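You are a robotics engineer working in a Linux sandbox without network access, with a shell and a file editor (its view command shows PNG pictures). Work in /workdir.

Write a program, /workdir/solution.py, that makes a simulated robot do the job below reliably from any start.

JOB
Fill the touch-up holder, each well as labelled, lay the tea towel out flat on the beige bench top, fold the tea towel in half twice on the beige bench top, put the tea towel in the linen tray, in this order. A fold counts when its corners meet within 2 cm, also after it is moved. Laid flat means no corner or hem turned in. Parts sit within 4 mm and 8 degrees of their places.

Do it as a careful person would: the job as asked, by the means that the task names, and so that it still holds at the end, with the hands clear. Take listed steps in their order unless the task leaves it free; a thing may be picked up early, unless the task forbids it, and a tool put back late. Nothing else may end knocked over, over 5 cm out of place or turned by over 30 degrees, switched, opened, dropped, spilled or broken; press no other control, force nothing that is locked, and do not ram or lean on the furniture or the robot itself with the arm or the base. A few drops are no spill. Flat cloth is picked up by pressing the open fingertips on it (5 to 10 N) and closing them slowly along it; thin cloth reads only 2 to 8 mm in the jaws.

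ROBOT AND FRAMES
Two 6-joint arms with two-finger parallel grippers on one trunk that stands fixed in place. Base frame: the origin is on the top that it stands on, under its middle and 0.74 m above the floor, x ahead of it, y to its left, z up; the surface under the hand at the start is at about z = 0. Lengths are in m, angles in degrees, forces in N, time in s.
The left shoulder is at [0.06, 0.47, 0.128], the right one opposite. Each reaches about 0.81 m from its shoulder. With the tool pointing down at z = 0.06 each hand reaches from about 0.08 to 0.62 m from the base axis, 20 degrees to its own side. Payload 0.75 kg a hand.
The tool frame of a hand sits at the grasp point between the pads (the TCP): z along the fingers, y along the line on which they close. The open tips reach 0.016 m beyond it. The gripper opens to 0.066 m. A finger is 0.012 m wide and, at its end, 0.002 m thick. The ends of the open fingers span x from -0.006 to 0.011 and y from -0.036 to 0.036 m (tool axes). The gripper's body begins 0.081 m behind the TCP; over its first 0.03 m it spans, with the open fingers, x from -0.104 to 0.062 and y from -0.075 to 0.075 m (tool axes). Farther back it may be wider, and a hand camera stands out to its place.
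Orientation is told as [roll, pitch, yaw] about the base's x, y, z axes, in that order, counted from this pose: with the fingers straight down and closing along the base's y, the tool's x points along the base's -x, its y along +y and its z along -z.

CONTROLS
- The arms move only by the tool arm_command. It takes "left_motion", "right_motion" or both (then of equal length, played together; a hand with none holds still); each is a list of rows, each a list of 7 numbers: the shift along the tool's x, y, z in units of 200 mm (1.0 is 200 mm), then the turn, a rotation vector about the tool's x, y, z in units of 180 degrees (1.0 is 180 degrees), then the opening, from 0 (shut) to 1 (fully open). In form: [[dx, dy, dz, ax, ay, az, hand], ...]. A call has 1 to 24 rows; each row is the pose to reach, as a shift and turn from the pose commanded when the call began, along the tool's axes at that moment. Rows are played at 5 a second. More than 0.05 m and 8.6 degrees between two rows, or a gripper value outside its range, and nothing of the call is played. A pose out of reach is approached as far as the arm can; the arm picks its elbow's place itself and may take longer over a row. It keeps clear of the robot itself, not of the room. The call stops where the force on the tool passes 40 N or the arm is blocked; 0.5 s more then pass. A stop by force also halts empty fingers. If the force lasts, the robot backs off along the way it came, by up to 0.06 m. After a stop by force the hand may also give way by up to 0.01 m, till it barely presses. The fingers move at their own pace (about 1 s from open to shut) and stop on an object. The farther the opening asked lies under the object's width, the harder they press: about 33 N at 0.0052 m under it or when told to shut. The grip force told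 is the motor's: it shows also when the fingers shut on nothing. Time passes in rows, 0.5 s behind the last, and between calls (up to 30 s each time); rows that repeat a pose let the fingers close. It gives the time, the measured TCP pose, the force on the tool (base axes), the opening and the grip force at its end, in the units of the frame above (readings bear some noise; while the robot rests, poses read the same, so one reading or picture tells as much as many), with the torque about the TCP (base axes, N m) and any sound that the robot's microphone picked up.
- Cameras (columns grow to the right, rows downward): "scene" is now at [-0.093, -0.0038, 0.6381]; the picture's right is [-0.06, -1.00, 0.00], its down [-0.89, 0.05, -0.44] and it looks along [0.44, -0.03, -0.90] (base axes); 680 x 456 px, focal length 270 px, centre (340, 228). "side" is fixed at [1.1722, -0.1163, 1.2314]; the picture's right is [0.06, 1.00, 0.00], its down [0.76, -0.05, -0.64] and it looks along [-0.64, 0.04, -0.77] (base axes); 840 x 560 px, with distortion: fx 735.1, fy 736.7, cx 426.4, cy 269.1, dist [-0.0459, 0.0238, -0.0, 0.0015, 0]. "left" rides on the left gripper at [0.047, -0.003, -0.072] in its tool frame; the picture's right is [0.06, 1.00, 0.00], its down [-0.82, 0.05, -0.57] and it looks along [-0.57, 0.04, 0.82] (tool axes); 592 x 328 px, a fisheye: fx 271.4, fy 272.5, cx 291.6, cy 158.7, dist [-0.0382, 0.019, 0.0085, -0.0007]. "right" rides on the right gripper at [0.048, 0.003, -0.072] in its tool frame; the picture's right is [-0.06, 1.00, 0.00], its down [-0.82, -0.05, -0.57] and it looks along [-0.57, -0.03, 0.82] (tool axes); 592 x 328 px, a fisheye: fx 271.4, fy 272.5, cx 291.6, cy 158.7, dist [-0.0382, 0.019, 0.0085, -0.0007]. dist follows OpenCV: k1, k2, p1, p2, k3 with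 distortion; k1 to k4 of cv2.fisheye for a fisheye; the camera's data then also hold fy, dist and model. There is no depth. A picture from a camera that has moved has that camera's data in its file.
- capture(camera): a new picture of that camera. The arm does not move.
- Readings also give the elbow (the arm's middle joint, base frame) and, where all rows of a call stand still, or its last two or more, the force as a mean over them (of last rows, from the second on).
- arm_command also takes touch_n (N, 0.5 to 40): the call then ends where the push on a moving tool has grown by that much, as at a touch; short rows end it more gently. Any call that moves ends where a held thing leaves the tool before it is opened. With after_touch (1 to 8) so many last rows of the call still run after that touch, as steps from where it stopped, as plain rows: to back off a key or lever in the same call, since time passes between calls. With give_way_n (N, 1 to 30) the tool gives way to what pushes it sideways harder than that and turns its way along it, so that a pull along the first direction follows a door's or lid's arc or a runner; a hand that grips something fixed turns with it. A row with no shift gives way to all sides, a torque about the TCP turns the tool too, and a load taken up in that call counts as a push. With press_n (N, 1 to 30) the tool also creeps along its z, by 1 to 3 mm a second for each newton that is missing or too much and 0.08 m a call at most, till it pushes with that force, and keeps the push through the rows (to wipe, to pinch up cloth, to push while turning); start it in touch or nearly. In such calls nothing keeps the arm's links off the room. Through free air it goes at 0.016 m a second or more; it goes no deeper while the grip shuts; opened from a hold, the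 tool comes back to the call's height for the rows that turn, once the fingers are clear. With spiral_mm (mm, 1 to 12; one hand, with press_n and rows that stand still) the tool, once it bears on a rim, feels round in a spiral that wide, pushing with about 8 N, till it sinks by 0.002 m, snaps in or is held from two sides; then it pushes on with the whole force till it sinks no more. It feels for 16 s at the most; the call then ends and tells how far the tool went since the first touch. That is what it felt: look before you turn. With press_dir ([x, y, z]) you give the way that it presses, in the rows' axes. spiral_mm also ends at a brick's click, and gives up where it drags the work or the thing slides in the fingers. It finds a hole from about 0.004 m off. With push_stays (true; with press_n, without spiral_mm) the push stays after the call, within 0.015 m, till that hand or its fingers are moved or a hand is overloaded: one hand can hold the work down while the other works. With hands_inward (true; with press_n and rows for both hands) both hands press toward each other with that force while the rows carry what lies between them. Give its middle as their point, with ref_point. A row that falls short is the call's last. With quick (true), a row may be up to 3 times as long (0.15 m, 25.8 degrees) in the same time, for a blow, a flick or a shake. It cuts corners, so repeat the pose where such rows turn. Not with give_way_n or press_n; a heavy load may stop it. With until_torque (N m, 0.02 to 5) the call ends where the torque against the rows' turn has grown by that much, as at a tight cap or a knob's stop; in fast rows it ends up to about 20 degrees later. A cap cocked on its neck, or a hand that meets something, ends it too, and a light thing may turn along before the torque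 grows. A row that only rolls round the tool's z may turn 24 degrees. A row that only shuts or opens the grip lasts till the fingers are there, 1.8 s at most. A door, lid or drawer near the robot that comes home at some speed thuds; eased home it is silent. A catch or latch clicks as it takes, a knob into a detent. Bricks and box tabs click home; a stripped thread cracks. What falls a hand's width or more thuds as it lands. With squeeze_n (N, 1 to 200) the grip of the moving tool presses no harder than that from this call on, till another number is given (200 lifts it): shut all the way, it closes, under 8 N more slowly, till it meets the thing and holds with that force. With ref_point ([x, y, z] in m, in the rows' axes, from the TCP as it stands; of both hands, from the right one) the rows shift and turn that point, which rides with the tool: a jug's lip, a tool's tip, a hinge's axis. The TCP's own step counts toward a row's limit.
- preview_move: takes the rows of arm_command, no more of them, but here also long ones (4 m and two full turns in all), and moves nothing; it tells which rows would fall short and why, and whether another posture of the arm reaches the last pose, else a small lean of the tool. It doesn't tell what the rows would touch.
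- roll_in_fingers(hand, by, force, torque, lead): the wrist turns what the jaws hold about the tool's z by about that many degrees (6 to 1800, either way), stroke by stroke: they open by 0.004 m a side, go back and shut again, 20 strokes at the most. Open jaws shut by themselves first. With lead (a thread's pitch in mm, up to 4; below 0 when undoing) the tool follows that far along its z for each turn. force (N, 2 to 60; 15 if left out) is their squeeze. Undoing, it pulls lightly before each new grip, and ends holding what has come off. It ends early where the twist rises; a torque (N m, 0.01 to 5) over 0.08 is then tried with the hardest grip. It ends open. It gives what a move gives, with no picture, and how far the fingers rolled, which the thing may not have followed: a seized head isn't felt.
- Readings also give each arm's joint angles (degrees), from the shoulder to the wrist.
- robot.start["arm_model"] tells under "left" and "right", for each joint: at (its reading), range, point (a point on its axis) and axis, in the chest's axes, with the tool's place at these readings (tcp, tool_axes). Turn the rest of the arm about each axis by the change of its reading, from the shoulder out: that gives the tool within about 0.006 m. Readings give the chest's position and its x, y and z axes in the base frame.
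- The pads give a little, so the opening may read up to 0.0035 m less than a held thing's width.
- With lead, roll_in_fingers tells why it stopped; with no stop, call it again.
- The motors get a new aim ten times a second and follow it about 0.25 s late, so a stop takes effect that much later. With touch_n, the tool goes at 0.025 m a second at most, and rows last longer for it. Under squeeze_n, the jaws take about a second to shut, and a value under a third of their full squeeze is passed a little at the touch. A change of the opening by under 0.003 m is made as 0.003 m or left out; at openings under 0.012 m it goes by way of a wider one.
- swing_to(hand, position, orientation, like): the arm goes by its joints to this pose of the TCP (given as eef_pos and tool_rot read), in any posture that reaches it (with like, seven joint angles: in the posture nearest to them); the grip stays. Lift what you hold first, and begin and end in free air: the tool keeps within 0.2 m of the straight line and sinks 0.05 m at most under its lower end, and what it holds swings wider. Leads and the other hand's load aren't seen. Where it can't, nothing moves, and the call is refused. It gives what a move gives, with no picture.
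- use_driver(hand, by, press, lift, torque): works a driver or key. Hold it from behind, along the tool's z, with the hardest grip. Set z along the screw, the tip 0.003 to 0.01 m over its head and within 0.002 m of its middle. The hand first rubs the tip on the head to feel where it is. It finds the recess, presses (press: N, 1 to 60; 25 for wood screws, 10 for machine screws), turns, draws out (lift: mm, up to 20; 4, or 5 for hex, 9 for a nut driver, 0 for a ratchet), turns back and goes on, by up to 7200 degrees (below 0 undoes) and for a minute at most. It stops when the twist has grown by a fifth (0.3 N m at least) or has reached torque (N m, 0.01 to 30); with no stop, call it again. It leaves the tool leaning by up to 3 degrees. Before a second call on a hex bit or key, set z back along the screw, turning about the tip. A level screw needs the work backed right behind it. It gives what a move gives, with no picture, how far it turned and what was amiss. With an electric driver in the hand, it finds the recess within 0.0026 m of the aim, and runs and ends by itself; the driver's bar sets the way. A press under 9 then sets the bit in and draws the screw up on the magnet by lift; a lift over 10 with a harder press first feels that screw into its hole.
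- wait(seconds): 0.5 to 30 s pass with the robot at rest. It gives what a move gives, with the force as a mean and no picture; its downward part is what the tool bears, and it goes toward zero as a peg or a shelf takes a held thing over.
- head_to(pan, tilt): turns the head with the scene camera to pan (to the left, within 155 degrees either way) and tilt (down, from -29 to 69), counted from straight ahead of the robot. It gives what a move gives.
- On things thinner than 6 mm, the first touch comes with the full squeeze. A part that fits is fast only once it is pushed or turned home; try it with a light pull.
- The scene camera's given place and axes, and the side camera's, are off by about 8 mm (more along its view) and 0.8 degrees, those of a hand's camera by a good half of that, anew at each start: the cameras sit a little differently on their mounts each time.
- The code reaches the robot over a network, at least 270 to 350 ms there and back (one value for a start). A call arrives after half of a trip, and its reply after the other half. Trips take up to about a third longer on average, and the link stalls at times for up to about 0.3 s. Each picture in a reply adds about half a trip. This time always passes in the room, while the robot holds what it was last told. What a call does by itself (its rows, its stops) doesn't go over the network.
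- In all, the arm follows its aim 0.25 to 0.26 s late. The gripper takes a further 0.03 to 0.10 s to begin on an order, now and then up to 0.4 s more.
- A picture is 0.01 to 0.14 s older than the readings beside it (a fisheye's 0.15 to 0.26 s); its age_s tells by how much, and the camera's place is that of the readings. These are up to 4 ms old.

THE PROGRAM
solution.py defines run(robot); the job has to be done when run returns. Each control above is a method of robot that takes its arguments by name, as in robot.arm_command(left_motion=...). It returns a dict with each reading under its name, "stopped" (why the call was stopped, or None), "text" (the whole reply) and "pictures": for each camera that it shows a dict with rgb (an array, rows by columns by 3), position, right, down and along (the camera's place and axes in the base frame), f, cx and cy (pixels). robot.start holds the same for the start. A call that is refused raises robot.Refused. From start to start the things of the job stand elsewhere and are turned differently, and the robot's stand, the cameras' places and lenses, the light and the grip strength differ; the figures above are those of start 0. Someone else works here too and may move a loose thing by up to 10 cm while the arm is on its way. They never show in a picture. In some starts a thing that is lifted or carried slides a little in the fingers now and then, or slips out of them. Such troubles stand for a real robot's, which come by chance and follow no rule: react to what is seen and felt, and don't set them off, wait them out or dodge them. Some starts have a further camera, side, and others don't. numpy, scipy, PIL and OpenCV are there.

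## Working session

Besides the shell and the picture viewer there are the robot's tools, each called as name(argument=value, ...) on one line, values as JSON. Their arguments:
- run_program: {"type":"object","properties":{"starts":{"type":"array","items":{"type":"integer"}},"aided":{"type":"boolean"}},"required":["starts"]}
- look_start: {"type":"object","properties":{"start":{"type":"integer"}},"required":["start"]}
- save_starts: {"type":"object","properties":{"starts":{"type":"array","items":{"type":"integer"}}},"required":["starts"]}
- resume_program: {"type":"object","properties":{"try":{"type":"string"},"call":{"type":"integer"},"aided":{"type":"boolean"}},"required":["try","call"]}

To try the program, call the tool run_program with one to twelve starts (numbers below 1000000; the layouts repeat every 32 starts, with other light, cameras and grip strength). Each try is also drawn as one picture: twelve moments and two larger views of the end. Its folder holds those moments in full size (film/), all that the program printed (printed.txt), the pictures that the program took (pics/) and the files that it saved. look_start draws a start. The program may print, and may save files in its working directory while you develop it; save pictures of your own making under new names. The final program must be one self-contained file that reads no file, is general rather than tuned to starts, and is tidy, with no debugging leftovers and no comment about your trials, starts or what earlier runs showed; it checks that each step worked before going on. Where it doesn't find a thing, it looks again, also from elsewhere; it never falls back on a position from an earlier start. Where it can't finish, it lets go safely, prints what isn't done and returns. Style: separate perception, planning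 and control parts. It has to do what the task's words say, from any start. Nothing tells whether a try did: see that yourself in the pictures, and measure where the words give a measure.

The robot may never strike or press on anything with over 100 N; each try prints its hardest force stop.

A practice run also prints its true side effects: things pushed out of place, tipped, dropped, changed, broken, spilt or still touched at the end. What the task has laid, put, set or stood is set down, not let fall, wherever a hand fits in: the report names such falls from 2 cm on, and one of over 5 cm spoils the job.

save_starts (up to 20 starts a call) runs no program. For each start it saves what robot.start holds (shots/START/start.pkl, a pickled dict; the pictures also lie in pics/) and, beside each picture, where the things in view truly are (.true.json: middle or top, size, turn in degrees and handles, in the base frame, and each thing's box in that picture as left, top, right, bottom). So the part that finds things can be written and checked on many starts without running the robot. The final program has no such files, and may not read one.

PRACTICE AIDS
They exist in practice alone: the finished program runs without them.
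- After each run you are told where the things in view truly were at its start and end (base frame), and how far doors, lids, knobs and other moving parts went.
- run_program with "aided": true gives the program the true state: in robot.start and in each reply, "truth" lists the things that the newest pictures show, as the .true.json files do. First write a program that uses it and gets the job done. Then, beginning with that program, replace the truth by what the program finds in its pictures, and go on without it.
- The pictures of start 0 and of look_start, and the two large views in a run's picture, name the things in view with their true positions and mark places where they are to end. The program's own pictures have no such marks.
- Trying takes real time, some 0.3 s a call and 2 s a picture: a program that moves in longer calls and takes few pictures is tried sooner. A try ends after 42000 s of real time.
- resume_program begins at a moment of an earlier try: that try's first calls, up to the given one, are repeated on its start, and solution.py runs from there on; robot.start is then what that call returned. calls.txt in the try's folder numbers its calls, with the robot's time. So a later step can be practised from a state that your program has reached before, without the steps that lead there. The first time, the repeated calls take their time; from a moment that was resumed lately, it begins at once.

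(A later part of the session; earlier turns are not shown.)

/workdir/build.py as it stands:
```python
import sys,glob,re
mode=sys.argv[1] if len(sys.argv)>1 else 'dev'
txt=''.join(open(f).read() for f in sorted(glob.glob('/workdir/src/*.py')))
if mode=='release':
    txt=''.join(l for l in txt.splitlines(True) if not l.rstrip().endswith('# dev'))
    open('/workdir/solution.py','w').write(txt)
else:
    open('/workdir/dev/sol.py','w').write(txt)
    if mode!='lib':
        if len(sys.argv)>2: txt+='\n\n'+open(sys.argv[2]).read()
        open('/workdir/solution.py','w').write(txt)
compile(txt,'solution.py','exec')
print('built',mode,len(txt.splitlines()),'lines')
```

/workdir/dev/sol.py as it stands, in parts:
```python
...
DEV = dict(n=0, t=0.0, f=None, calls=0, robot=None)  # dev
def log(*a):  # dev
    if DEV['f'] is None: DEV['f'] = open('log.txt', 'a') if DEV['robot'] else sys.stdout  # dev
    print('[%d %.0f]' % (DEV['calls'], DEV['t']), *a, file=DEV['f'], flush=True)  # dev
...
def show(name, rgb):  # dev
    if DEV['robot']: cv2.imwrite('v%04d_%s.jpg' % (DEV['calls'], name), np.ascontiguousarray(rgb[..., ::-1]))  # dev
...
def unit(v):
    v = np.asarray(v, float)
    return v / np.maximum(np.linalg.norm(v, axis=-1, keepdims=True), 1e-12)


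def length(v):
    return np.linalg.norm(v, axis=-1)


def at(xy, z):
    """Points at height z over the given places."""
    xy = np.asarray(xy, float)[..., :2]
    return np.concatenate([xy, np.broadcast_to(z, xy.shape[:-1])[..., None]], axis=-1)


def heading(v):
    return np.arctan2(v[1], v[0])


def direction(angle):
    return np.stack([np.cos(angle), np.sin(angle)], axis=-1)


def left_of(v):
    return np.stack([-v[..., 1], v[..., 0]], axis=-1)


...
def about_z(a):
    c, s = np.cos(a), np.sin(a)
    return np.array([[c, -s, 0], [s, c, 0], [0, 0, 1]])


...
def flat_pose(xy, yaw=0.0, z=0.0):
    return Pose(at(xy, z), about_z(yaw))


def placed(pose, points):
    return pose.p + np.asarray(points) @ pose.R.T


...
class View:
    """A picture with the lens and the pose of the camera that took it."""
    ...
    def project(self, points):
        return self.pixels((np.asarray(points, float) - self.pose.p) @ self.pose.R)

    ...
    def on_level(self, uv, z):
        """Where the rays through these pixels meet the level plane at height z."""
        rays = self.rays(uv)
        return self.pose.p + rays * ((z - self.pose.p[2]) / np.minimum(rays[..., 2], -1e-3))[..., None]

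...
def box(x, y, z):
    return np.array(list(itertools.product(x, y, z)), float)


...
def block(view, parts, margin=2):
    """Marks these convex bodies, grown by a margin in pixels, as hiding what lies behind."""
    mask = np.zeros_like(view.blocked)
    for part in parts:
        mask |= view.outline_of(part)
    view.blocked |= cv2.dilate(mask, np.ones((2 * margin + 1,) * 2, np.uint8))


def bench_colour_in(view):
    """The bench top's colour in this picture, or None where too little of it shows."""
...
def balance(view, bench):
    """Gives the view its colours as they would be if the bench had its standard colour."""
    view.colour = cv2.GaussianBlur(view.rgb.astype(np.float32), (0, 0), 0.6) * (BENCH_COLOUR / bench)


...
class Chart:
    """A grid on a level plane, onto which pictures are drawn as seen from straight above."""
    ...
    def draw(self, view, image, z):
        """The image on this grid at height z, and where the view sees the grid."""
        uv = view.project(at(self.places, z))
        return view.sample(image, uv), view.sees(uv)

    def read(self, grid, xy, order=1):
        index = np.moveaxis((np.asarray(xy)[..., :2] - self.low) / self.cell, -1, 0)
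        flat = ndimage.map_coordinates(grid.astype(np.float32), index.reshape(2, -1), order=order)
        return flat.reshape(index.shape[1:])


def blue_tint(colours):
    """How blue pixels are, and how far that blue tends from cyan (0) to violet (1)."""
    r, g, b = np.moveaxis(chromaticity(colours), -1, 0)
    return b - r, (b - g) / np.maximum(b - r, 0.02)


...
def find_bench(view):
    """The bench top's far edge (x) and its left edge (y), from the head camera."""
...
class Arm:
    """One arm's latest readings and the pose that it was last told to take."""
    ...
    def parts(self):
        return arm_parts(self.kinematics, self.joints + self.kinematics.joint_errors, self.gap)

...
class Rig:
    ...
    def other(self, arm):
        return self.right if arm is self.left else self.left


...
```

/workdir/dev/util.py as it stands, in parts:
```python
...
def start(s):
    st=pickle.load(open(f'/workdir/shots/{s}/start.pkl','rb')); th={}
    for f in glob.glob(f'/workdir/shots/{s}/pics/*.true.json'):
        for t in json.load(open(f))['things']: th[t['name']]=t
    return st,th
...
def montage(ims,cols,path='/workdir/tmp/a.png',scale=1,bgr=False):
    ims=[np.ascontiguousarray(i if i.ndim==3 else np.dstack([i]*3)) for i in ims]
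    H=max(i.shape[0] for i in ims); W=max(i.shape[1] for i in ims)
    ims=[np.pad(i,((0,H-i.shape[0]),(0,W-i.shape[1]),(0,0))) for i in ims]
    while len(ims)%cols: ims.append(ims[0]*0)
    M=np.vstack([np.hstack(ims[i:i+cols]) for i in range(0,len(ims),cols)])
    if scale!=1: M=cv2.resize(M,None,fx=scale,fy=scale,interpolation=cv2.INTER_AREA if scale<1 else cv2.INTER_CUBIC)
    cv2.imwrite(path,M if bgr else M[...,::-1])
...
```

View /workdir/tmp/b.png

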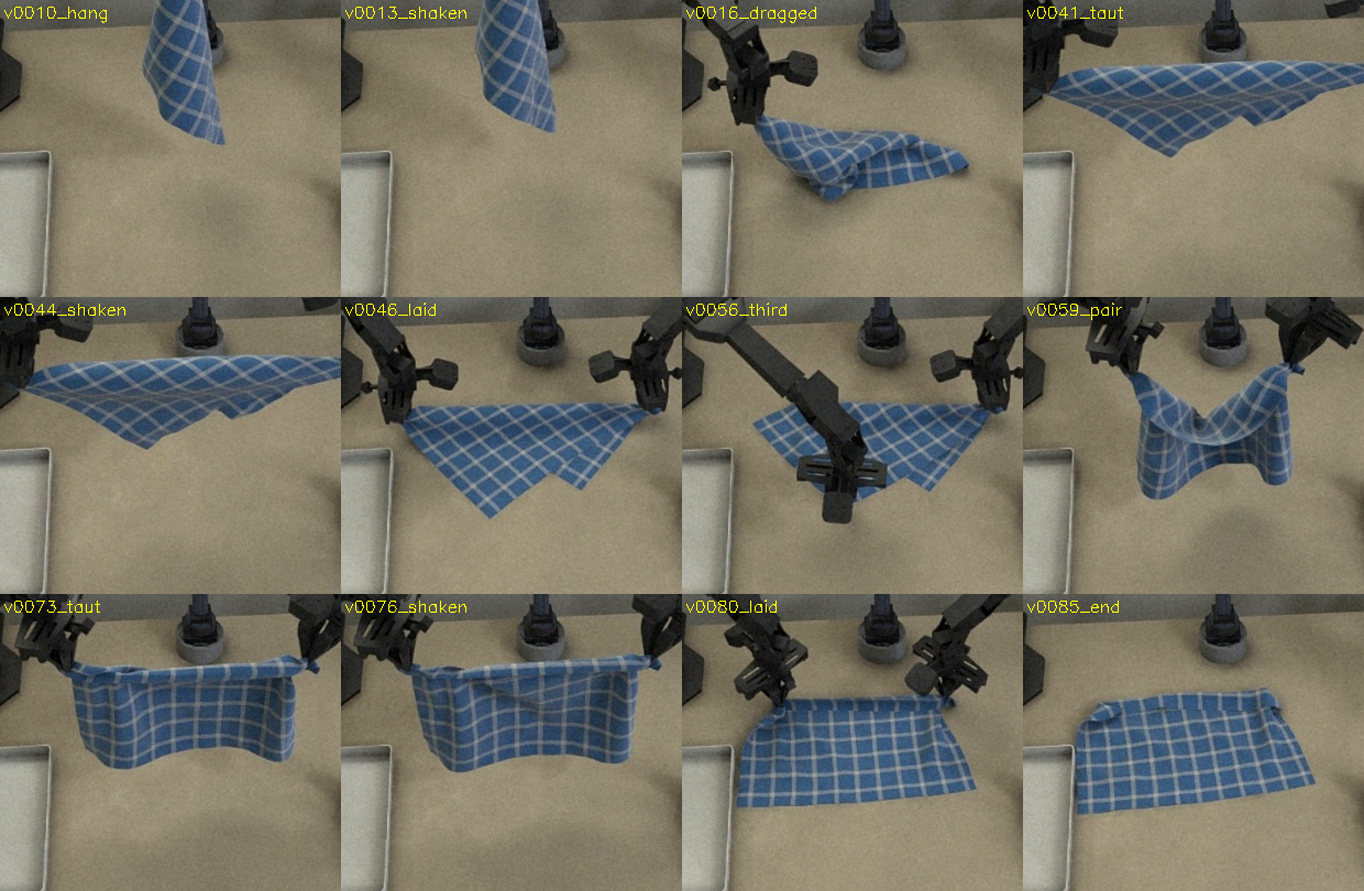

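```bash
cd /workdir && cut -c1-230 runs/045_start0/log.txt | grep -v "stopped in row\|slide\|route"; echo; cut -c1-230 runs/048_start0/log.txt | grep -v "stopped in row\|route"
```

```text
[3 0] start corners [[160, -235, 1], [444, -228, 4], [447, 193, 1], [159, 196, 2]] sides [284. 421. 288. 431.] open 1.0 top 0.012
[3 0]    plan right [ 0.424  -0.2084] dev/lean/roll [ 0.  0. 10.] room 0.036 apart 0.223
[9 699]    level right 0.16/0.56/5 -0.04/0.24/8 at [ 0.4236 -0.208   0.0032]
[12 704]    plan left [0.427  0.1734] dev/lean/roll [ 0. -5. -7.] room 0.011 apart 0.218
[18 713]    level left 0.03/-1.08/9 0.23/-0.15/4 at [0.4293 0.1719 0.0006]
[24 725] ironed corners [[166, -230, 1], [459, -231, 5], [462, 204, 1], [169, 201, 2]] sides [293. 435. 293. 431.] open 0.99 top 0.007
[25 725] ironed SPREAD 01 293 32 293 03 431 12 435 02 525 13 520 [[-148, -216, 1], [145, -217, 5], [148, 218, 1], [-145, 215, 2]] top 0.007
[26 725]    options left [0.3154 0.1885] 5
[26 725]    options right [ 0.3126 -0.2165] 7
[26 725]    options left [ 0.3126 -0.2165] 0
[26 725]    options right [0.3154 0.1885] 0
[26 725]    plan cost 0.08 apart 0.250 [0.603 0.036 0.021] [0.531 0.052 0.021] [array([  0., -90.]), array([ 0., 90.])]
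[32 741]    level left 0.57/1.27/7 0.36/-0.23/6 at [0.3187 0.1844 0.0004]
[37 749]    level right -0.47/-1.13/8 -0.18/0.86/5 -0.17/-0.05/10 at [ 0.3135 -0.2155  0.003 ]
[40 753]    closed [(0.0025, array([ 2. , -4. ,  0.5])), (0.0021, array([1. , 1.6, 2.7]))]
[41 753]   after pinch corners [[22, -6, 0], [-17, -4, 0], [-16, -2, 0], [19, -1, 0]] sides [254. 437. 258. 436.] open 0.88 top 0.019
[44 758]    gaps 0.0025 0.0021
[49 767]    pull [0.402 0.405 0.409 0.412] [ 3.6  6.4  8.9 11.7]
[50 767] f1hang SPREAD 01 22 32 18 03 432 12 436 02 437 13 431 [[-11, -218, 25], [11, -216, 20], [9, 220, 20], [-9, 214, 15]] top 0.162
[52 767]    tips [0.4438 0.1745 0.1446] [ 0.4433 -0.2377  0.148 ]
[53 773]    tips [0.2107 0.1754 0.0096] [ 0.2082 -0.2382  0.0116]
[54 773] f1down SPREAD 01 5 32 4 03 431 12 436 02 435 13 432 [[-3, -216, 4], [-1, -217, 9], [2, 219, 3], [2, 215, 1]] top 0.024
[62 788] f1 SPREAD 01 4 32 4 03 428 12 432 02 432 13 428 [[-1, -215, 3], [2, -215, 7], [-1, 217, 3], [-1, 213, 1]] top 0.009
[80 827] turned SPREAD 01 5 32 2 03 432 12 435 02 434 13 433 [[216, -15, 2], [217, -13, 6], [-217, 14, 2], [-215, 15, 1]] top 0.008
[81 827]    options left [0.3187 0.028 ] 4
[81 827]    options right [ 0.3107 -0.0895] 5
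[81 827]    options left [ 0.3107 -0.0895] 0
[81 827]    options right [0.3187 0.028 ] 0
[81 827]    plan cost 1.10 apart 0.028 [0.099 0.024 0.027] [0.074 0.035 0.027] [array([ 30., -94.]), array([30., 86.])]
[87 844]    level left 0.89/1.24/3 0.76/0.16/11 at [0.3224 0.0223 0.0023]
[91 850]    level right -0.81/-1.18/5 -0.27/0.18/9 at [ 0.3142 -0.0832  0.0055]
[94 856]    closed [(0.0057, array([ 4.9, -7.8, -0. ])), (0.004, array([4.5, 8.5, 3.4]))]
[95 856]   after pinch corners [[-14, 0, 0], [-14, 0, 0], [24, -6, 1], [22, -7, 0]] sides [  5. 397.   2. 396.] open 0.45 top 0.027
[98 860]    gaps 0.0053 0.004
[102 869]    pull [0.105 0.109 0.112] [2.8 4.7 8. ]
[103 869] f2hang SPREAD 01 15 32 3 03 5 12 20 02 8 13 19 [[2, -2, 12], [6, 9, 21], [-5, -4, 10], [-2, -3, 9]] top 0.228
[105 869]    tips [0.4984 0.0468 0.2136] [ 0.4938 -0.0651  0.215 ]
[107 872]      tip s,z -306.0 185.0 corners behind [19. 28.  7. 12.] z [1. 1. 1. 1.]
[109 874]      tip s,z -280.0 178.0 corners behind [41. 53. 32. 38.] z [1. 1. 1. 4.]
[111 875]      tip s,z -254.0 171.0 corners behind [46. 76. 45. 51.] z [1. 1. 1. 5.]
[113 877]      tip s,z -227.0 164.0 corners behind [72. 98. 68. 74.] z [ 1. 10.  1.  7.]
[115 879]      tip s,z -201.0 156.0 corners behind [83. 83. 75. 81.] z [3. 4. 1. 1.]
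[117 881]      tip s,z -174.0 150.0 corners behind [96. 96. 88. 94.] z [3. 4. 1. 1.]
[119 883]      tip s,z -154.0 132.0 corners behind [116. 116. 108. 114.] z [3. 5. 1. 1.]
[121 885]      tip s,z -134.0 115.0 corners behind [136. 137. 128. 134.] z [3. 5. 1. 1.]
[123 886]      tip s,z -115.0 100.0 corners behind [150. 150. 142. 147.] z [3. 5. 1. 1.]
[125 888]      tip s,z -96.0 87.0 corners behind [160. 161. 152. 158.] z [3. 5. 1. 1.]
[127 890]      tip s,z -77.0 76.0 corners behind [170. 170. 161. 167.] z [3. 5. 1. 1.]
[129 892]      tip s,z -58.0 58.0 corners behind [181. 182. 173. 179.] z [3. 5. 1. 1.]
[131 894]      tip s,z -39.0 40.0 corners behind [192. 192. 183. 189.] z [3. 5. 1. 1.]
[133 896]      tip s,z -25.0 29.0 corners behind [196. 197. 188. 193.] z [3. 5. 1. 1.]
[135 897]      tip s,z -11.0 18.0 corners behind [201. 202. 192. 198.] z [3. 5. 1. 1.]
[137 899]      tip s,z -4.0 12.0 corners behind [202. 202. 194. 199.] z [3. 5. 1. 2.]
[137 899]    tips [0.1838 0.0475 0.0102] [ 0.1793 -0.0666  0.0133]
[138 899] f2down SPREAD 01 4 32 6 03 10 12 12 02 10 13 13 [[3, 3, 3], [3, 6, 5], [-5, -2, 1], [0, -6, 2]] top 0.028
[146 914] f2 SPREAD 01 3 32 7 03 9 12 15 02 12 13 12 [[4, -1, 4], [7, -2, 5], [-6, 5, 1], [-5, -3, 2]] top 0.028

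[2 0] VARIANT mode='scoop',side=0.005,gap=0.04,tilt=45,deep=0.022,L=0.195
[12 924]    shove z [ 0.2715 -0.0081  0.0037]
[16 930] shoved SPREAD 01 4 32 7 03 8 12 12 02 10 13 12 [[3, 3, 3], [3, 6, 5], [-6, -2, 1], [1, -5, 2]] top 0.018
[18 932]    spine front [21. 21. 21. 22. 23. 24. 23.] sides -80.0 61.0
[24 941]    low tip [ 0.2391 -0.0825  0.002 ]
[25 944]    low tip [ 0.2737 -0.0857  0.0022]
[27 944]   scooped corners [[0, 0, 0], [0, 0, 0], [0, 0, 0], [0, 0, 0]] sides [ 4. 12.  7.  8.] open 0.27 top 0.017
[29 950]    closed 0.0048 [ 0.2846 -0.0833  0.0083]
[30 950]   after pinch corners [[3, -2, 2], [0, -2, 1], [5, 0, 0], [5, 0, 1]] sides [4. 8. 7. 6.] open 0.26 top 0.043
[33 954]    gap 0.0037
[35 959] hang SPREAD 01 5 32 9 03 8 12 17 02 14 13 11 [[5, -1, 34], [6, -2, 39], [-8, 5, 33], [-3, -3, 32]] top 0.249
[36 959]    hang [[4.0, 58.0, -198.0], [6.0, 57.0, -194.0], [-7.0, 65.0, -200.0], [-2.0, 57.0, -201.0]]
[39 966]      tip [ 608. -415.  201.] corners x [615. 616. 604. 607.] y [-351. -353. -344. -353.] z [3. 7. 2. 1.]
[41 968]      tip [ 541. -418.  216.] corners x [569. 569. 565. 569.] y [-352. -353. -344. -354.] z [20. 24. 20. 17.]
[43 970]      tip [ 504. -414.  197.] corners x [577. 577. 569. 576.] y [-350. -349. -342. -352.] z [15. 20. 14. 13.]
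[45 972]      tip [ 473. -415.  162.] corners x [583. 585. 576. 582.] y [-349. -347. -341. -350.] z [ 7. 12.  7.  5.]
[46 972] rim SPREAD 01 6 32 11 03 2 12 12 02 11 13 8 [[2, -2, 7], [4, 0, 12], [-5, 6, 7], [1, -3, 5]] top 0.179
[48 975]      tip [ 452. -415.  128.] corners x [588. 589. 580. 587.] y [-349. -347. -341. -350.] z [12. 18. 10. 10.]
[50 977]      tip [ 418. -417.  105.] corners x [546. 545. 540. 546.] y [-345. -345. -338. -345.] z [10. 11.  5.  8.]
[52 980]      tip [ 356. -414.   56.] corners x [532. 531. 526. 532.] y [-346. -346. -338. -346.] z [10. 11.  5.  8.]
[54 982]      tip [ 308. -415.   25.] corners x [497. 495. 491. 497.] y [-348. -347. -340. -347.] z [10. 11.  5.  8.]
[55 982] down SPREAD 01 2 32 10 03 2 12 10 02 11 13 4 [[1, -3, 10], [0, -2, 11], [-4, 5, 5], [2, -2, 8]] top 0.046
[59 991] end SPREAD 01 2 32 10 03 2 12 10 02 11 13 4 [[2, -3, 10], [0, -2, 11], [-4, 5, 5], [2, -2, 8]] top 0.021
```

```bash
cd /workdir && cat > dev/t_tray.py <<'EOF'
from util import *
ims=[]
for s in range(0,32,4):
    st,th=start(s); v=View(st['pictures']['scene']); b=bench_colour_in(v); balance(v,b)
    t=th['linen tray']; u,w=v.project(np.array(t['centre'])).astype(int); im=np.clip(v.colour,0,255).astype(np.uint8)[w-70:w+70,u-85:u+85]
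    ims.append(im); print(s,t['centre'],t['yaw'],th['beige bench top']['top'],v.colour[w,u].round(),th.get('tray',{}).get('centre'))
montage(ims,4,scale=2)
EOF
cd dev && python3 t_tray.py
```

```text
0 [0.41, -0.415, 0.015] 90.0 [0.26, -0.02, 0.0] [213. 201. 171.] NoneTraceback (most recent call last):
  File "/workdir/dev/t_tray.py", line 5, in <module>
    t=th['linen tray']; u,w=v.project(np.array(t['centre'])).astype(int); im=np.clip(v.colour,0,255).astype(np.uint8)[w-70:w+70,u-85:u+85]
      ~~^^^^^^^^^^^^^^
KeyError: 'linen tray'
```

```bash
cd /workdir/dev && cat > t_tray.py <<'EOF'
from util import *
ims=[]
for s in range(0,32):
    st,th=start(s); v=View(st['pictures']['scene']); b=bench_colour_in(v); balance(v,b)
    t=th.get('linen tray') or th.get('tray'); p=np.array(t.get('centre') or t.get('top')); u,w=v.project(p).astype(int); im=np.clip(v.colour,0,255).astype(np.uint8)[max(w-70,0):w+70,u-85:u+85]
    if s%2==0: ims.append(im)
    print(s,{k:{a:b for a,b in x.items() if a not in('box','name')} for k,x in th.items() if 'tray' in k},th['beige bench top']['top'],v.colour[w,u].round())
montage(ims,4,scale=2)
EOF
python3 t_tray.py | cut -c1-330
```

```text
0 {'tray': {'top': [0.41, -0.415, 0.004], 'size': [0.234, 0.294], 'yaw': 90.0}, 'linen tray': {'centre': [0.41, -0.415, 0.015], 'size': [0.24, 0.3, 0.03], 'yaw': 90.0, 'tilt': 0, 'foot_top_z': [0.0, 0.03]}} [0.26, -0.02, 0.0] [213. 201. 171.]
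1 {'tray': {'top': [0.41, -0.465, 0.004], 'size': [0.234, 0.294], 'yaw': 90.0}, 'linen tray': {'centre': [0.41, -0.465, 0.015], 'size': [0.24, 0.3, 0.03], 'yaw': 90.0, 'tilt': 0, 'foot_top_z': [0.0, 0.03]}} [0.26, -0.07, 0.0] [206. 195. 168.]
2 {'tray': {'top': [0.41, -0.465, 0.004], 'size': [0.234, 0.294], 'yaw': 90.0}} [0.26, -0.07, 0.0] [202. 190. 164.]
3 {'tray': {'top': [0.36, -0.465, 0.004], 'size': [0.234, 0.294], 'yaw': 90.0}} [0.21, -0.07, 0.0] [209. 199. 173.]
4 {'tray': {'top': [0.36, -0.415, 0.004], 'size': [0.234, 0.294], 'yaw': 90.0}} [0.21, -0.02, 0.0] [196. 188. 160.]
5 {'tray': {'top': [0.41, -0.465, 0.004], 'size': [0.234, 0.294], 'yaw': 90.0}} [0.26, -0.07, 0.0] [37. 34. 29.]
6 {'tray': {'top': [0.36, -0.515, 0.004], 'size': [0.234, 0.294], 'yaw': 90.0}, 'linen tray': {'centre': [0.36, -0.515, 0.015], 'size': [0.24, 0.3, 0.03], 'yaw': 90.0, 'tilt': 0, 'foot_top_z': [0.0, 0.03]}} [0.21, -0.12, 0.0] [199. 190. 165.]
7 {'tray': {'top': [0.41, -0.465, 0.004], 'size': [0.234, 0.294], 'yaw': 90.0}, 'linen tray': {'centre': [0.41, -0.465, 0.015], 'size': [0.24, 0.3, 0.03], 'yaw': 90.0, 'tilt': 0, 'foot_top_z': [0.0, 0.03]}} [0.26, -0.07, 0.0] [206. 195. 169.]
8 {'tray': {'top': [0.36, -0.515, 0.004], 'size': [0.234, 0.294], 'yaw': 90.0}} [0.21, -0.12, 0.0] [212. 201. 173.]
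9 {'tray': {'top': [0.41, -0.465, 0.004], 'size': [0.234, 0.294], 'yaw': 90.0}, 'linen tray': {'centre': [0.41, -0.465, 0.015], 'size': [0.24, 0.3, 0.03], 'yaw': 90.0, 'tilt': 0, 'foot_top_z': [0.0, 0.03]}} [0.26, -0.07, 0.0] [205. 193. 165.]
10 {'tray': {'top': [0.41, -0.465, 0.004], 'size': [0.234, 0.294], 'yaw': 90.0}} [0.26, -0.07, 0.0] [205. 196. 166.]
11 {'tray': {'top': [0.41, -0.465, 0.004], 'size': [0.234, 0.294], 'yaw': 90.0}} [0.26, -0.07, 0.0] [53. 52. 45.]
12 {'tray': {'top': [0.41, -0.465, 0.004], 'size': [0.234, 0.294], 'yaw': 90.0}, 'linen tray': {'centre': [0.41, -0.465, 0.015], 'size': [0.24, 0.3, 0.03], 'yaw': 90.0, 'tilt': 0, 'foot_top_z': [0.0, 0.03]}} [0.26, -0.07, 0.0] [196. 186. 157.]
13 {'tray': {'top': [0.41, -0.465, 0.004], 'size': [0.234, 0.294], 'yaw': 90.0}, 'linen tray': {'centre': [0.41, -0.465, 0.015], 'size': [0.24, 0.3, 0.03], 'yaw': 90.0, 'tilt': 0, 'foot_top_z': [0.0, 0.03]}} [0.26, -0.07, 0.0] [210. 199. 168.]
14 {'tray': {'top': [0.41, -0.415, 0.004], 'size': [0.234, 0.294], 'yaw': 90.0}} [0.26, -0.02, 0.0] [211. 197. 171.]
15 {'tray': {'top': [0.41, -0.465, 0.004], 'size': [0.234, 0.294], 'yaw': 90.0}} [0.26, -0.07, 0.0] [207. 195. 164.]
16 {'tray': {'top': [0.41, -0.465, 0.004], 'size': [0.234, 0.294], 'yaw': 90.0}} [0.26, -0.07, 0.0] [217. 207. 177.]
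17 {'tray': {'top': [0.41, -0.465, 0.004], 'size': [0.234, 0.294], 'yaw': 90.0}} [0.26, -0.07, 0.0] [214. 203. 175.]
18 {'tray': {'top': [0.36, -0.515, 0.004], 'size': [0.234, 0.294], 'yaw': 90.0}} [0.21, -0.12, 0.0] [212. 204. 175.]
19 {'tray': {'top': [0.36, -0.515, 0.004], 'size': [0.234, 0.294], 'yaw': 90.0}, 'linen tray': {'centre': [0.36, -0.515, 0.015], 'size': [0.24, 0.3, 0.03], 'yaw': 90.0, 'tilt': 0, 'foot_top_z': [0.0, 0.03]}} [0.21, -0.12, 0.0] [211. 199. 167.]
20 {'tray': {'top': [0.41, -0.515, 0.004], 'size': [0.234, 0.294], 'yaw': 90.0}, 'linen tray': {'centre': [0.41, -0.515, 0.015], 'size': [0.24, 0.3, 0.03], 'yaw': 90.0, 'tilt': 0, 'foot_top_z': [0.0, 0.03]}} [0.26, -0.12, 0.0] [206. 195. 167.]
21 {'tray': {'top': [0.41, -0.465, 0.004], 'size': [0.234, 0.294], 'yaw': 90.0}} [0.26, -0.07, 0.0] [79. 75. 61.]
22 {'tray': {'top': [0.41, -0.465, 0.004], 'size': [0.234, 0.294], 'yaw': 90.0}} [0.26, -0.07, 0.0] [40. 37. 31.]
23 {'tray': {'top': [0.41, -0.465, 0.004], 'size': [0.234, 0.294], 'yaw': 90.0}} [0.26, -0.07, 0.0] [208. 198. 170.]
24 {'tray': {'top': [0.41, -0.465, 0.004], 'size': [0.234, 0.294], 'yaw': 90.0}, 'linen tray': {'centre': [0.41, -0.465, 0.015], 'size': [0.24, 0.3, 0.03], 'yaw': 90.0, 'tilt': 0, 'foot_top_z': [0.0, 0.03]}} [0.26, -0.07, 0.0] [212. 202. 171.]
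25 {'tray': {'top': [0.41, -0.515, 0.004], 'size': [0.234, 0.294], 'yaw': 90.0}, 'linen tray': {'centre': [0.41, -0.515, 0.015], 'size': [0.24, 0.3, 0.03], 'yaw': 90.0, 'tilt': 0, 'foot_top_z': [0.0, 0.03]}} [0.26, -0.12, 0.0] [209. 198. 171.]
26 {'tray': {'top': [0.41, -0.465, 0.004], 'size': [0.234, 0.294], 'yaw': 90.0}} [0.26, -0.07, 0.0] [217. 209. 179.]
27 {'tray': {'top': [0.41, -0.465, 0.004], 'size': [0.234, 0.294], 'yaw': 90.0}, 'linen tray': {'centre': [0.41, -0.465, 0.015], 'size': [0.24, 0.3, 0.03], 'yaw': 90.0, 'tilt': 0, 'foot_top_z': [0.0, 0.03]}} [0.26, -0.07, 0.0] [204. 192. 161.]
28 {'tray': {'top': [0.36, -0.465, 0.004], 'size': [0.234, 0.294], 'yaw': 90.0}} [0.21, -0.07, 0.0] [48. 48. 44.]
29 {'tray': {'top': [0.41, -0.465, 0.004], 'size': [0.234, 0.294], 'yaw': 90.0}} [0.26, -0.07, 0.0] [208. 197. 169.]
30 {'tray': {'top': [0.41, -0.465, 0.004], 'size': [0.234, 0.294], 'yaw': 90.0}, 'linen tray': {'centre': [0.41, -0.465, 0.015], 'size': [0.24, 0.3, 0.03], 'yaw': 90.0, 'tilt': 0, 'foot_top_z': [0.0, 0.03]}} [0.26, -0.07, 0.0] [193. 183. 157.]
31 {'tray': {'top': [0.41, -0.465, 0.004], 'size': [0.234, 0.294], 'yaw': 90.0}} [0.26, -0.07, 0.0] [211. 201. 171.]
```

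View /workdir/tmp/a.png

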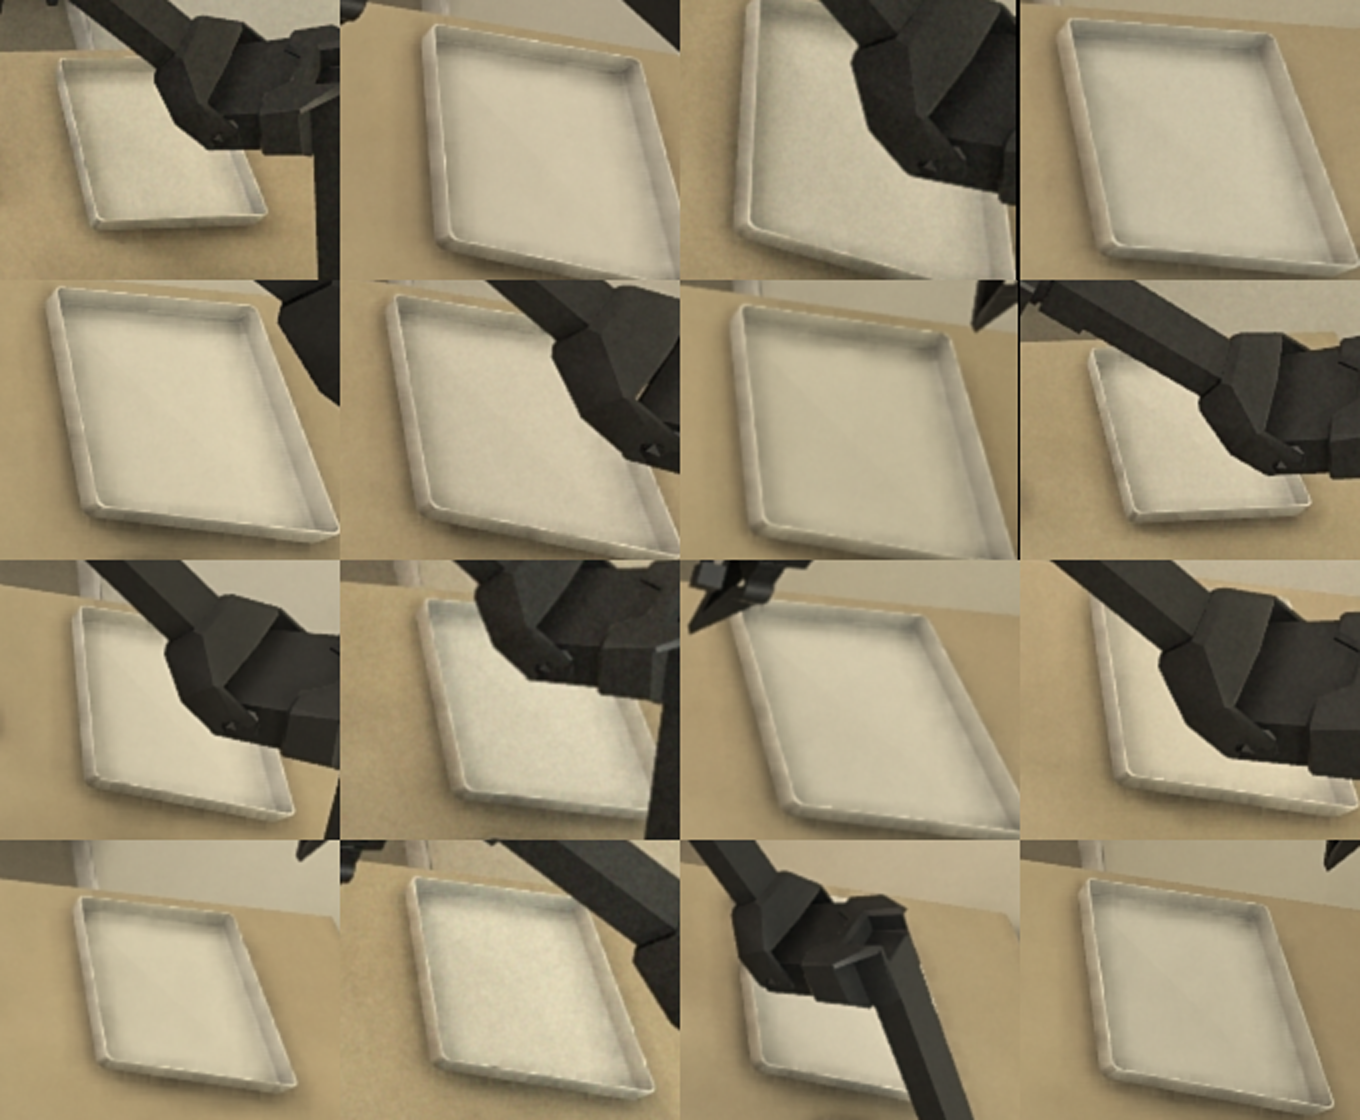

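```bash
cd /workdir && sed -n '/^def holder_in_overview/,$p' src/22_see_containers.py | head -40; grep -n "def seat_in" -A6 src/22_see_containers.py; grep -n "def container_parts" -A10 src/22_see_containers.py
cat > src/23_see_towel.py <<'EOF'


# ======================================================================================
# Perception: the towel and the tray
# ======================================================================================

TOWEL_SIZE = np.array([0.435, 0.295])
PLAID_PITCH = 0.040
TRAY_HALF = np.array([0.1485, 0.1185])
TRAY_HEIGHT = 0.030
TRAY_FLOOR = 0.004

Tip = namedtuple("Tip", "p inward angle")


class Slab(namedtuple("Slab", "centre along size shortfall")):
    """The rectangle round a piece of cloth; shortfall is the farthest that the cloth stays inside its border."""

    def place(self, along, across):
        """The point at these shares, from -1 to 1, of the half length and the half width."""
        return self.centre + (along * self.size[0] * self.along + across * self.size[1] * left_of(self.along)) / 2

    def corners(self):
        return np.array([self.place(*shares) for shares in ((1, 1), (-1, 1), (-1, -1), (1, -1))])

    def facing(self, way):
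        """The same slab with its long axis pointing to the side of a direction."""
        return self._replace(along=self.along * np.copysign(1.0, self.along @ way))

    def pose(self):
        return flat_pose(self.centre, heading(self.along))


class Cloth:
    """The towel as seen from straight above; each place is taken from the nearest camera that sees it."""

    def __init__(self, views, chart, z=0.003):
        self.chart = chart
        self.colours = np.zeros(chart.shape + (3,), np.float32)
        nearest = np.full(chart.shape, np.inf)
        for view in views:
            colours, seen = chart.draw(view, view.colour, z)
            distance = np.where(seen, length(chart.places - view.pose.p[:2]), np.inf)
            self.colours[distance < nearest] = colours[distance < nearest]
            nearest = np.minimum(nearest, distance)
        self.seen = np.isfinite(nearest)
        blue, _ = blue_tint(self.colours)
        near_blue = ndimage.distance_transform_edt(blue < 0.04) * chart.cell < 0.008
        labels, _ = ndimage.label(ndimage.binary_opening((blue > -0.07) & near_blue & self.seen))
        blue_areas = np.bincount(labels[blue > 0.04], minlength=labels.max() + 1) * chart.cell ** 2
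        self.mask = ndimage.binary_fill_holes((labels > 0) & (blue_areas[labels] > 0.0006))
        self.points = chart.places[self.mask]
        self.area = len(self.points) * chart.cell ** 2
        DEV['cloth'] = self  # dev

    def tip_near(self, place, outward, reach=0.05):
        """The point of cloth that sticks out most near a place, or None if there is no cloth."""
        radius = 0.035
        points = self.points[length(self.points - place) < reach + radius]
        if (length(points - place) < reach).sum() < 20:
            return None
        for _ in range(4):
            near = points[length(points - place) < reach]
            ahead = near @ outward
            tip = near[ahead > ahead.max() - 0.001].mean(axis=0)
            behind = points[length(points - tip) < radius]
            outward = unit(tip - behind.mean(axis=0))
        return Tip(tip, -outward, 2 * len(behind) * (self.chart.cell / radius) ** 2)

    def tips(self):
        """The corners of the outline."""
        cells = int(0.03 / self.chart.cell)
        disc = (length(np.stack(np.indices((2 * cells + 1,) * 2), axis=-1) - cells) <= cells).astype(np.float32)
        share = cv2.filter2D((self.mask | ~self.seen).astype(np.float32), -1, disc / disc.sum())
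        share[~self.mask] = 1.0
        tips = []
        for place in self.chart.places[(share == ndimage.minimum_filter(share, 2 * cells + 1)) & (share < 0.42)]:
            around = self.points[length(self.points - place) < 0.03].mean(axis=0)
            tip = self.tip_near(place, unit(place - around), 0.02)
            if tip and all(length(tip.p - other.p) > 0.02 for other in tips):
                tips.append(tip)
        return tips

    def distance_to(self, places):
        """How far places are from the cloth; nil where they are hidden."""
        return self.chart.read(ndimage.distance_transform_edt(self.seen & ~self.mask) * self.chart.cell, places)

    def slab(self):
        centre, size, degrees = cv2.minAreaRect(self.points.astype(np.float32))
        along = direction(np.radians(degrees + 90 * (size[1] > size[0])))
        slab = Slab(np.array(centre), along, np.sort(size)[::-1], 0.0)
        corners = slab.corners()
        border = np.linspace(corners, np.roll(corners, 1, axis=0), 40)
        return slab._replace(shortfall=self.distance_to(border).max())

    def line_at_hem(self, place, inward):
        """Where the plaid's white line that runs inward from near a place meets the hem; None if none shows."""
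        offsets = np.arange(-PLAID_PITCH / 2, PLAID_PITCH / 2, 0.0005)
        depths = np.arange(0.008, 0.07, 0.002)
        inner = ndimage.binary_erosion(self.mask, iterations=int(0.003 / self.chart.cell))
        redness = self.colours[..., 0] / np.maximum(self.colours[..., 2], 1.0)
        best = (0.12, None, None)
        for slant in np.radians(np.arange(-8, 9, 2)):
            way = direction(heading(inward) + slant)
            places = place + offsets[:, None, None] * left_of(way) + depths[:, None] * way
            valid = self.chart.read(inner, places) > 0.99
            count = valid.sum(axis=1)
            profile = (self.chart.read(redness, places) * valid).sum(axis=1) / np.maximum(count, 1)
            if (count > 8).mean() > 0.6:
                rise = ndimage.gaussian_filter1d(np.where(count > 8, profile - np.median(profile[count > 8]), 0.0), 4)
                if rise.max() > best[0]:
                    best = (rise.max(), place + offsets[rise.argmax()] * left_of(way), way)
        _, start, way = best
        if start is None:
            return None
        line = start + np.arange(-0.03, 0.03, 0.0005)[:, None] * way
        covered = self.chart.read(self.mask, line) > 0.5
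        return line[covered.argmax()] if covered.any() and not covered[0] else None


def long_hems(cloth):
    """Pairs of tips, the left one first, that look like the ends of a long hem, each with its faultiness."""
    pairs = []
    for left, right in itertools.combinations(sorted(cloth.tips(), key=lambda tip: -tip.p[1]), 2):
        span, hem = length(left.p - right.p), unit(left.p - right.p)
        aside = (cloth.points - right.p) @ left_of(hem)
        outside = (aside * np.sign(aside.mean()) < -0.025).mean()
        if 0.35 < span < TOWEL_SIZE[0] + 0.025 and hem[1] > 0.45 and outside < 0.2:
            blunt = sum(abs(tip.angle - np.pi / 2) for tip in (left, right))
            pairs.append((max(TOWEL_SIZE[0] - span, 0.0) + 0.02 * blunt + 0.2 * outside, left, right))
    return pairs


def tray_parts(tray):
    sides = np.array([-1, 1])
    return [placed(tray, box(TRAY_HALF[0] * sides, TRAY_HALF[1] * sides, (0.0, TRAY_HEIGHT)))]


def search_tray(view, bench, centre, reach, yaws, cell):
    """The tray's pose within reach of a place, by its pale inside and its bright rim, and how well they show."""
    stamp = Chart.around((0, 0), 0.21, cell)
    chart = Chart.around(centre, reach + 0.21, cell)
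    colours, seen = chart.draw(view, view.colour, TRAY_HEIGHT)
    blue, _ = blue_tint(colours)
    light = np.log(colours.sum(axis=-1) + 30)
    over_bench = view.on_level(view.project(at(chart.places, TRAY_HEIGHT)), 0.0)[..., 0] < bench[0] - 0.01
    seen = ndimage.binary_erosion(seen, iterations=3) & (blue < 0.0)
    pale = np.clip((blue + 0.105) / 0.02, -1, 1) * (seen & over_bench)
    bright = np.clip((light - ndimage.gaussian_filter(light, 0.004 / cell)) / 0.04, -1, 1) * seen
    best = (-np.inf, None)
    for yaw in yaws:
        out = (np.abs(stamp.places @ about_z(yaw)[:2, :2]) - TRAY_HALF).max(axis=-1)
        zones = [(pale, (out < -0.004) & (out > -0.04), 0.25), (pale, (out > 0.004) & (out < 0.035), -0.25),
                 (bright, np.abs(out) <= max(cell / 2, 0.001), 0.5)]
        score = sum(weight * cv2.matchTemplate(feature.astype(np.float32), (zone / zone.sum()).astype(np.float32),
                                               cv2.TM_CCORR) for feature, zone, weight in zones)
        index = np.unravel_index(score.argmax(), score.shape)
        if score[index] > best[0]:
            best = (score[index], flat_pose(chart.low + cell * np.array(index) - stamp.low, yaw))
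    return best[1], best[0]


def find_tray(view, bench, centre=(0.38, -0.46), reach=0.2):
    """The tray's pose, with its long side about along x, or None."""
    rough, _ = search_tray(view, bench, centre, reach, np.radians(np.arange(-24, 25, 4)), 0.004)
    yaws = heading(rough.R[:, 0]) + np.radians(np.arange(-3, 3.1, 1))
    tray, score = search_tray(view, bench, rough.p, 0.016, yaws, 0.002)
    log('  tray', tray.p, '%.1f %.2f' % (np.degrees(heading(tray.R[:, 0])), score))  # dev
    return tray if score > 0.25 else None
def draw_cloth(cloth, tips=(), slab=None, marks=(), size=360):  # dev
    im = np.clip(cloth.colours, 0, 255).astype(np.uint8).copy(); im[cloth.mask ^ ndimage.binary_erosion(cloth.mask)] = (255, 0, 0)  # dev
    P = lambda p: tuple(int(round(x)) for x in ((np.asarray(p)[:2] - cloth.chart.low) / cloth.chart.cell)[::-1])  # dev
    for t in tips: cv2.line(im, P(t.p), P(t.p + 0.03 * t.inward), (0, 255, 0), 1)  # dev
    if slab is not None: cv2.polylines(im, [np.array([P(c) for c in slab.corners()])], True, (255, 255, 0), 1)  # dev
    for m in marks: cv2.circle(im, P(m), 3, (255, 0, 255), 1)  # dev
    return im[::-1, ::-1]  # dev
EOF
python3 build.py lib && cat > dev/t_tips.py <<'EOF'
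from util import *
import time
ims=[]
for s in range(32):
    st,th=start(s); v=View(st['pictures']['scene']); 
    for side in('left','right'):
        a=Arm(side,st); block(v,a.parts())
    b=bench_colour_in(v); balance(v,b); bench=find_bench(v)
    t0=time.time(); tray=find_tray(v,bench); dt=time.time()-t0
    print(s,'tray err',None if tray is None else ((tray.p-at(th['tray']['top'],0))*1000).round(),'%.2fs'%dt)
    t=th['tea towel']; c=np.array(t['centre'][:2]); cl=Cloth([v],Chart.around(c,0.19,0.002)); tips=cl.tips()
    im=cv2.resize(draw_cloth(cl,tips),None,fx=1.0,fy=1.0); ims.append(im)
montage(ims,7,scale=1)
EOF
cd dev && python3 t_tips.py 2>&1 | paste - - | cut -c1-150
```

```text
def holder_in_overview(view, seated=()):
    """The holder's pose in a picture of the head camera, or None; seated are the kinds that stand in it."""
    holder, score = search_holder(view, (0.3, 0.15), 0.35, np.radians(np.arange(0, 360, 4)), 0.006)
    log('holder search', holder.p, np.degrees(heading(holder.R[:, 0])), score)  # dev
    view = copy.copy(view)
    view.blocked = view.blocked.copy()
    block(view, [part for kind in seated for part in container_parts(kind, seat_in(holder, kind))], margin=1)
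    camera = camera_against_holder(view, holder, [0.008] * 3 + [0.01, 0.01, 0.05], (3, 2, 1.5, 1), share=0.6)
    return None if camera is None else holder_seen_from(view, camera)
221:def seat_in(holder, kind):
222-    return compose(holder, flat_pose(WELLS[kind], z=WELL_FLOOR))
223-
224-
225-def holder_in_overview(view, seated=()):
226-    """The holder's pose in a picture of the head camera, or None; seated are the kinds that stand in it."""
227-    holder, score = search_holder(view, (0.3, 0.15), 0.35, np.radians(np.arange(0, 360, 4)), 0.006)
19:def container_parts(kind, pose):
20-    rings = [placed(pose, ring(radius, z, 24)) for radius, z in profile(kind)]
21-    return [np.vstack(pair) for pair in zip(rings, rings[1:])]
22-
23-
24-def middle_of(kind, pose):
25-    return placed(pose, 0.5 * kind.height * UP)
26-
27-
28-def stands(pose):
29-    return pose.R[2, 2] > 0.9
built lib 1837 lines
[0 0]   tray [ 0.42 -0.39  0.  ] 0.0 0.32	0 tray err [10. 25.  0.] 0.15s
[0 0]   tray [ 0.41 -0.45  0.  ] 0.0 0.50	1 tray err [ 0. 15.  0.] 0.16s
[0 0]   tray [ 0.396 -0.472  0.   ] -1.0 0.38	2 tray err [-14.  -7.   0.] 0.15s
[0 0]   tray [ 0.35  -0.454  0.   ] 0.0 0.33	3 tray err [-10.  11.   0.] 0.15s
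[0 0]   tray [ 0.364 -0.408  0.   ] 0.0 0.29	4 tray err [4. 7. 0.] 0.15s
[0 0]   tray [ 0.394 -0.44   0.   ] 0.0 0.34	5 tray err [-16.  25.   0.] 0.14s
[0 0]   tray [ 0.366 -0.514  0.   ] 1.0 0.73	6 tray err [6. 1. 0.] 0.15s
[0 0]   tray [ 0.408 -0.46   0.   ] 0.0 0.36	7 tray err [-2.  5.  0.] 0.14s
[0 0]   tray [ 0.378 -0.496  0.   ] 0.0 0.42	8 tray err [18. 19.  0.] 0.14s
[0 0]   tray [ 0.416 -0.45   0.   ] 0.0 0.39	9 tray err [ 6. 15.  0.] 0.15s
[0 0]   tray [ 0.414 -0.458  0.   ] 0.0 0.28	10 tray err [4. 7. 0.] 0.15s
[0 0]   tray [ 0.38  -0.442  0.   ] 0.0 0.20	11 tray err None 0.15s
[0 0]   tray [ 0.392 -0.464  0.   ] 0.0 0.69	12 tray err [-18.   1.   0.] 0.15s
[0 0]   tray [ 0.388 -0.452  0.   ] 0.0 0.45	13 tray err [-22.  13.   0.] 0.15s
[0 0]   tray [ 0.384 -0.394  0.   ] 1.0 0.31	14 tray err [-26.  21.   0.] 0.15s
[0 0]   tray [ 0.414 -0.462  0.   ] 0.0 0.37	15 tray err [4. 3. 0.] 0.15s
[0 0]   tray [ 0.402 -0.442  0.   ] 0.0 0.33	16 tray err [-8. 23.  0.] 0.16s
[0 0]   tray [ 0.408 -0.45   0.   ] 0.0 0.31	17 tray err [-2. 15.  0.] 0.16s
[0 0]   tray [ 0.358 -0.514  0.   ] 0.0 0.18	18 tray err None 0.15s
[0 0]   tray [ 0.364 -0.526  0.   ] 0.0 0.48	19 tray err [  4. -11.   0.] 0.15s
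[0 0]   tray [ 0.402 -0.52   0.   ] -1.0 0.59	20 tray err [-8. -5.  0.] 0.15s
[0 0]   tray [ 0.408 -0.45   0.   ] 1.0 0.33	21 tray err [-2. 15.  0.] 0.15s
[0 0]   tray [ 0.166 -0.47   0.   ] 3.0 0.15	22 tray err None 0.15s
[0 0]   tray [ 0.412 -0.464  0.   ] 0.0 0.68	23 tray err [2. 1. 0.] 0.15s
[0 0]   tray [ 0.404 -0.458  0.   ] 0.0 0.69	24 tray err [-6.  7.  0.] 0.15s
[0 0]   tray [ 0.412 -0.512  0.   ] 0.0 0.71	25 tray err [2. 3. 0.] 0.14s
[0 0]   tray [ 0.412 -0.46   0.   ] 0.0 0.47	26 tray err [2. 5. 0.] 0.15s
[0 0]   tray [ 0.414 -0.468  0.   ] 0.0 0.78	27 tray err [ 4. -3.  0.] 0.16s
[0 0]   tray [ 0.172 -0.438  0.   ] 1.0 0.21	28 tray err None 0.16s
[0 0]   tray [ 0.414 -0.45   0.   ] 0.0 0.38	29 tray err [ 4. 15.  0.] 0.16s
[0 0]   tray [ 0.404 -0.458  0.   ] 0.0 0.71	30 tray err [-6.  7.  0.] 0.15s
[0 0]   tray [ 0.412 -0.45   0.   ] 0.0 0.21	31 tray err None 0.15s
```

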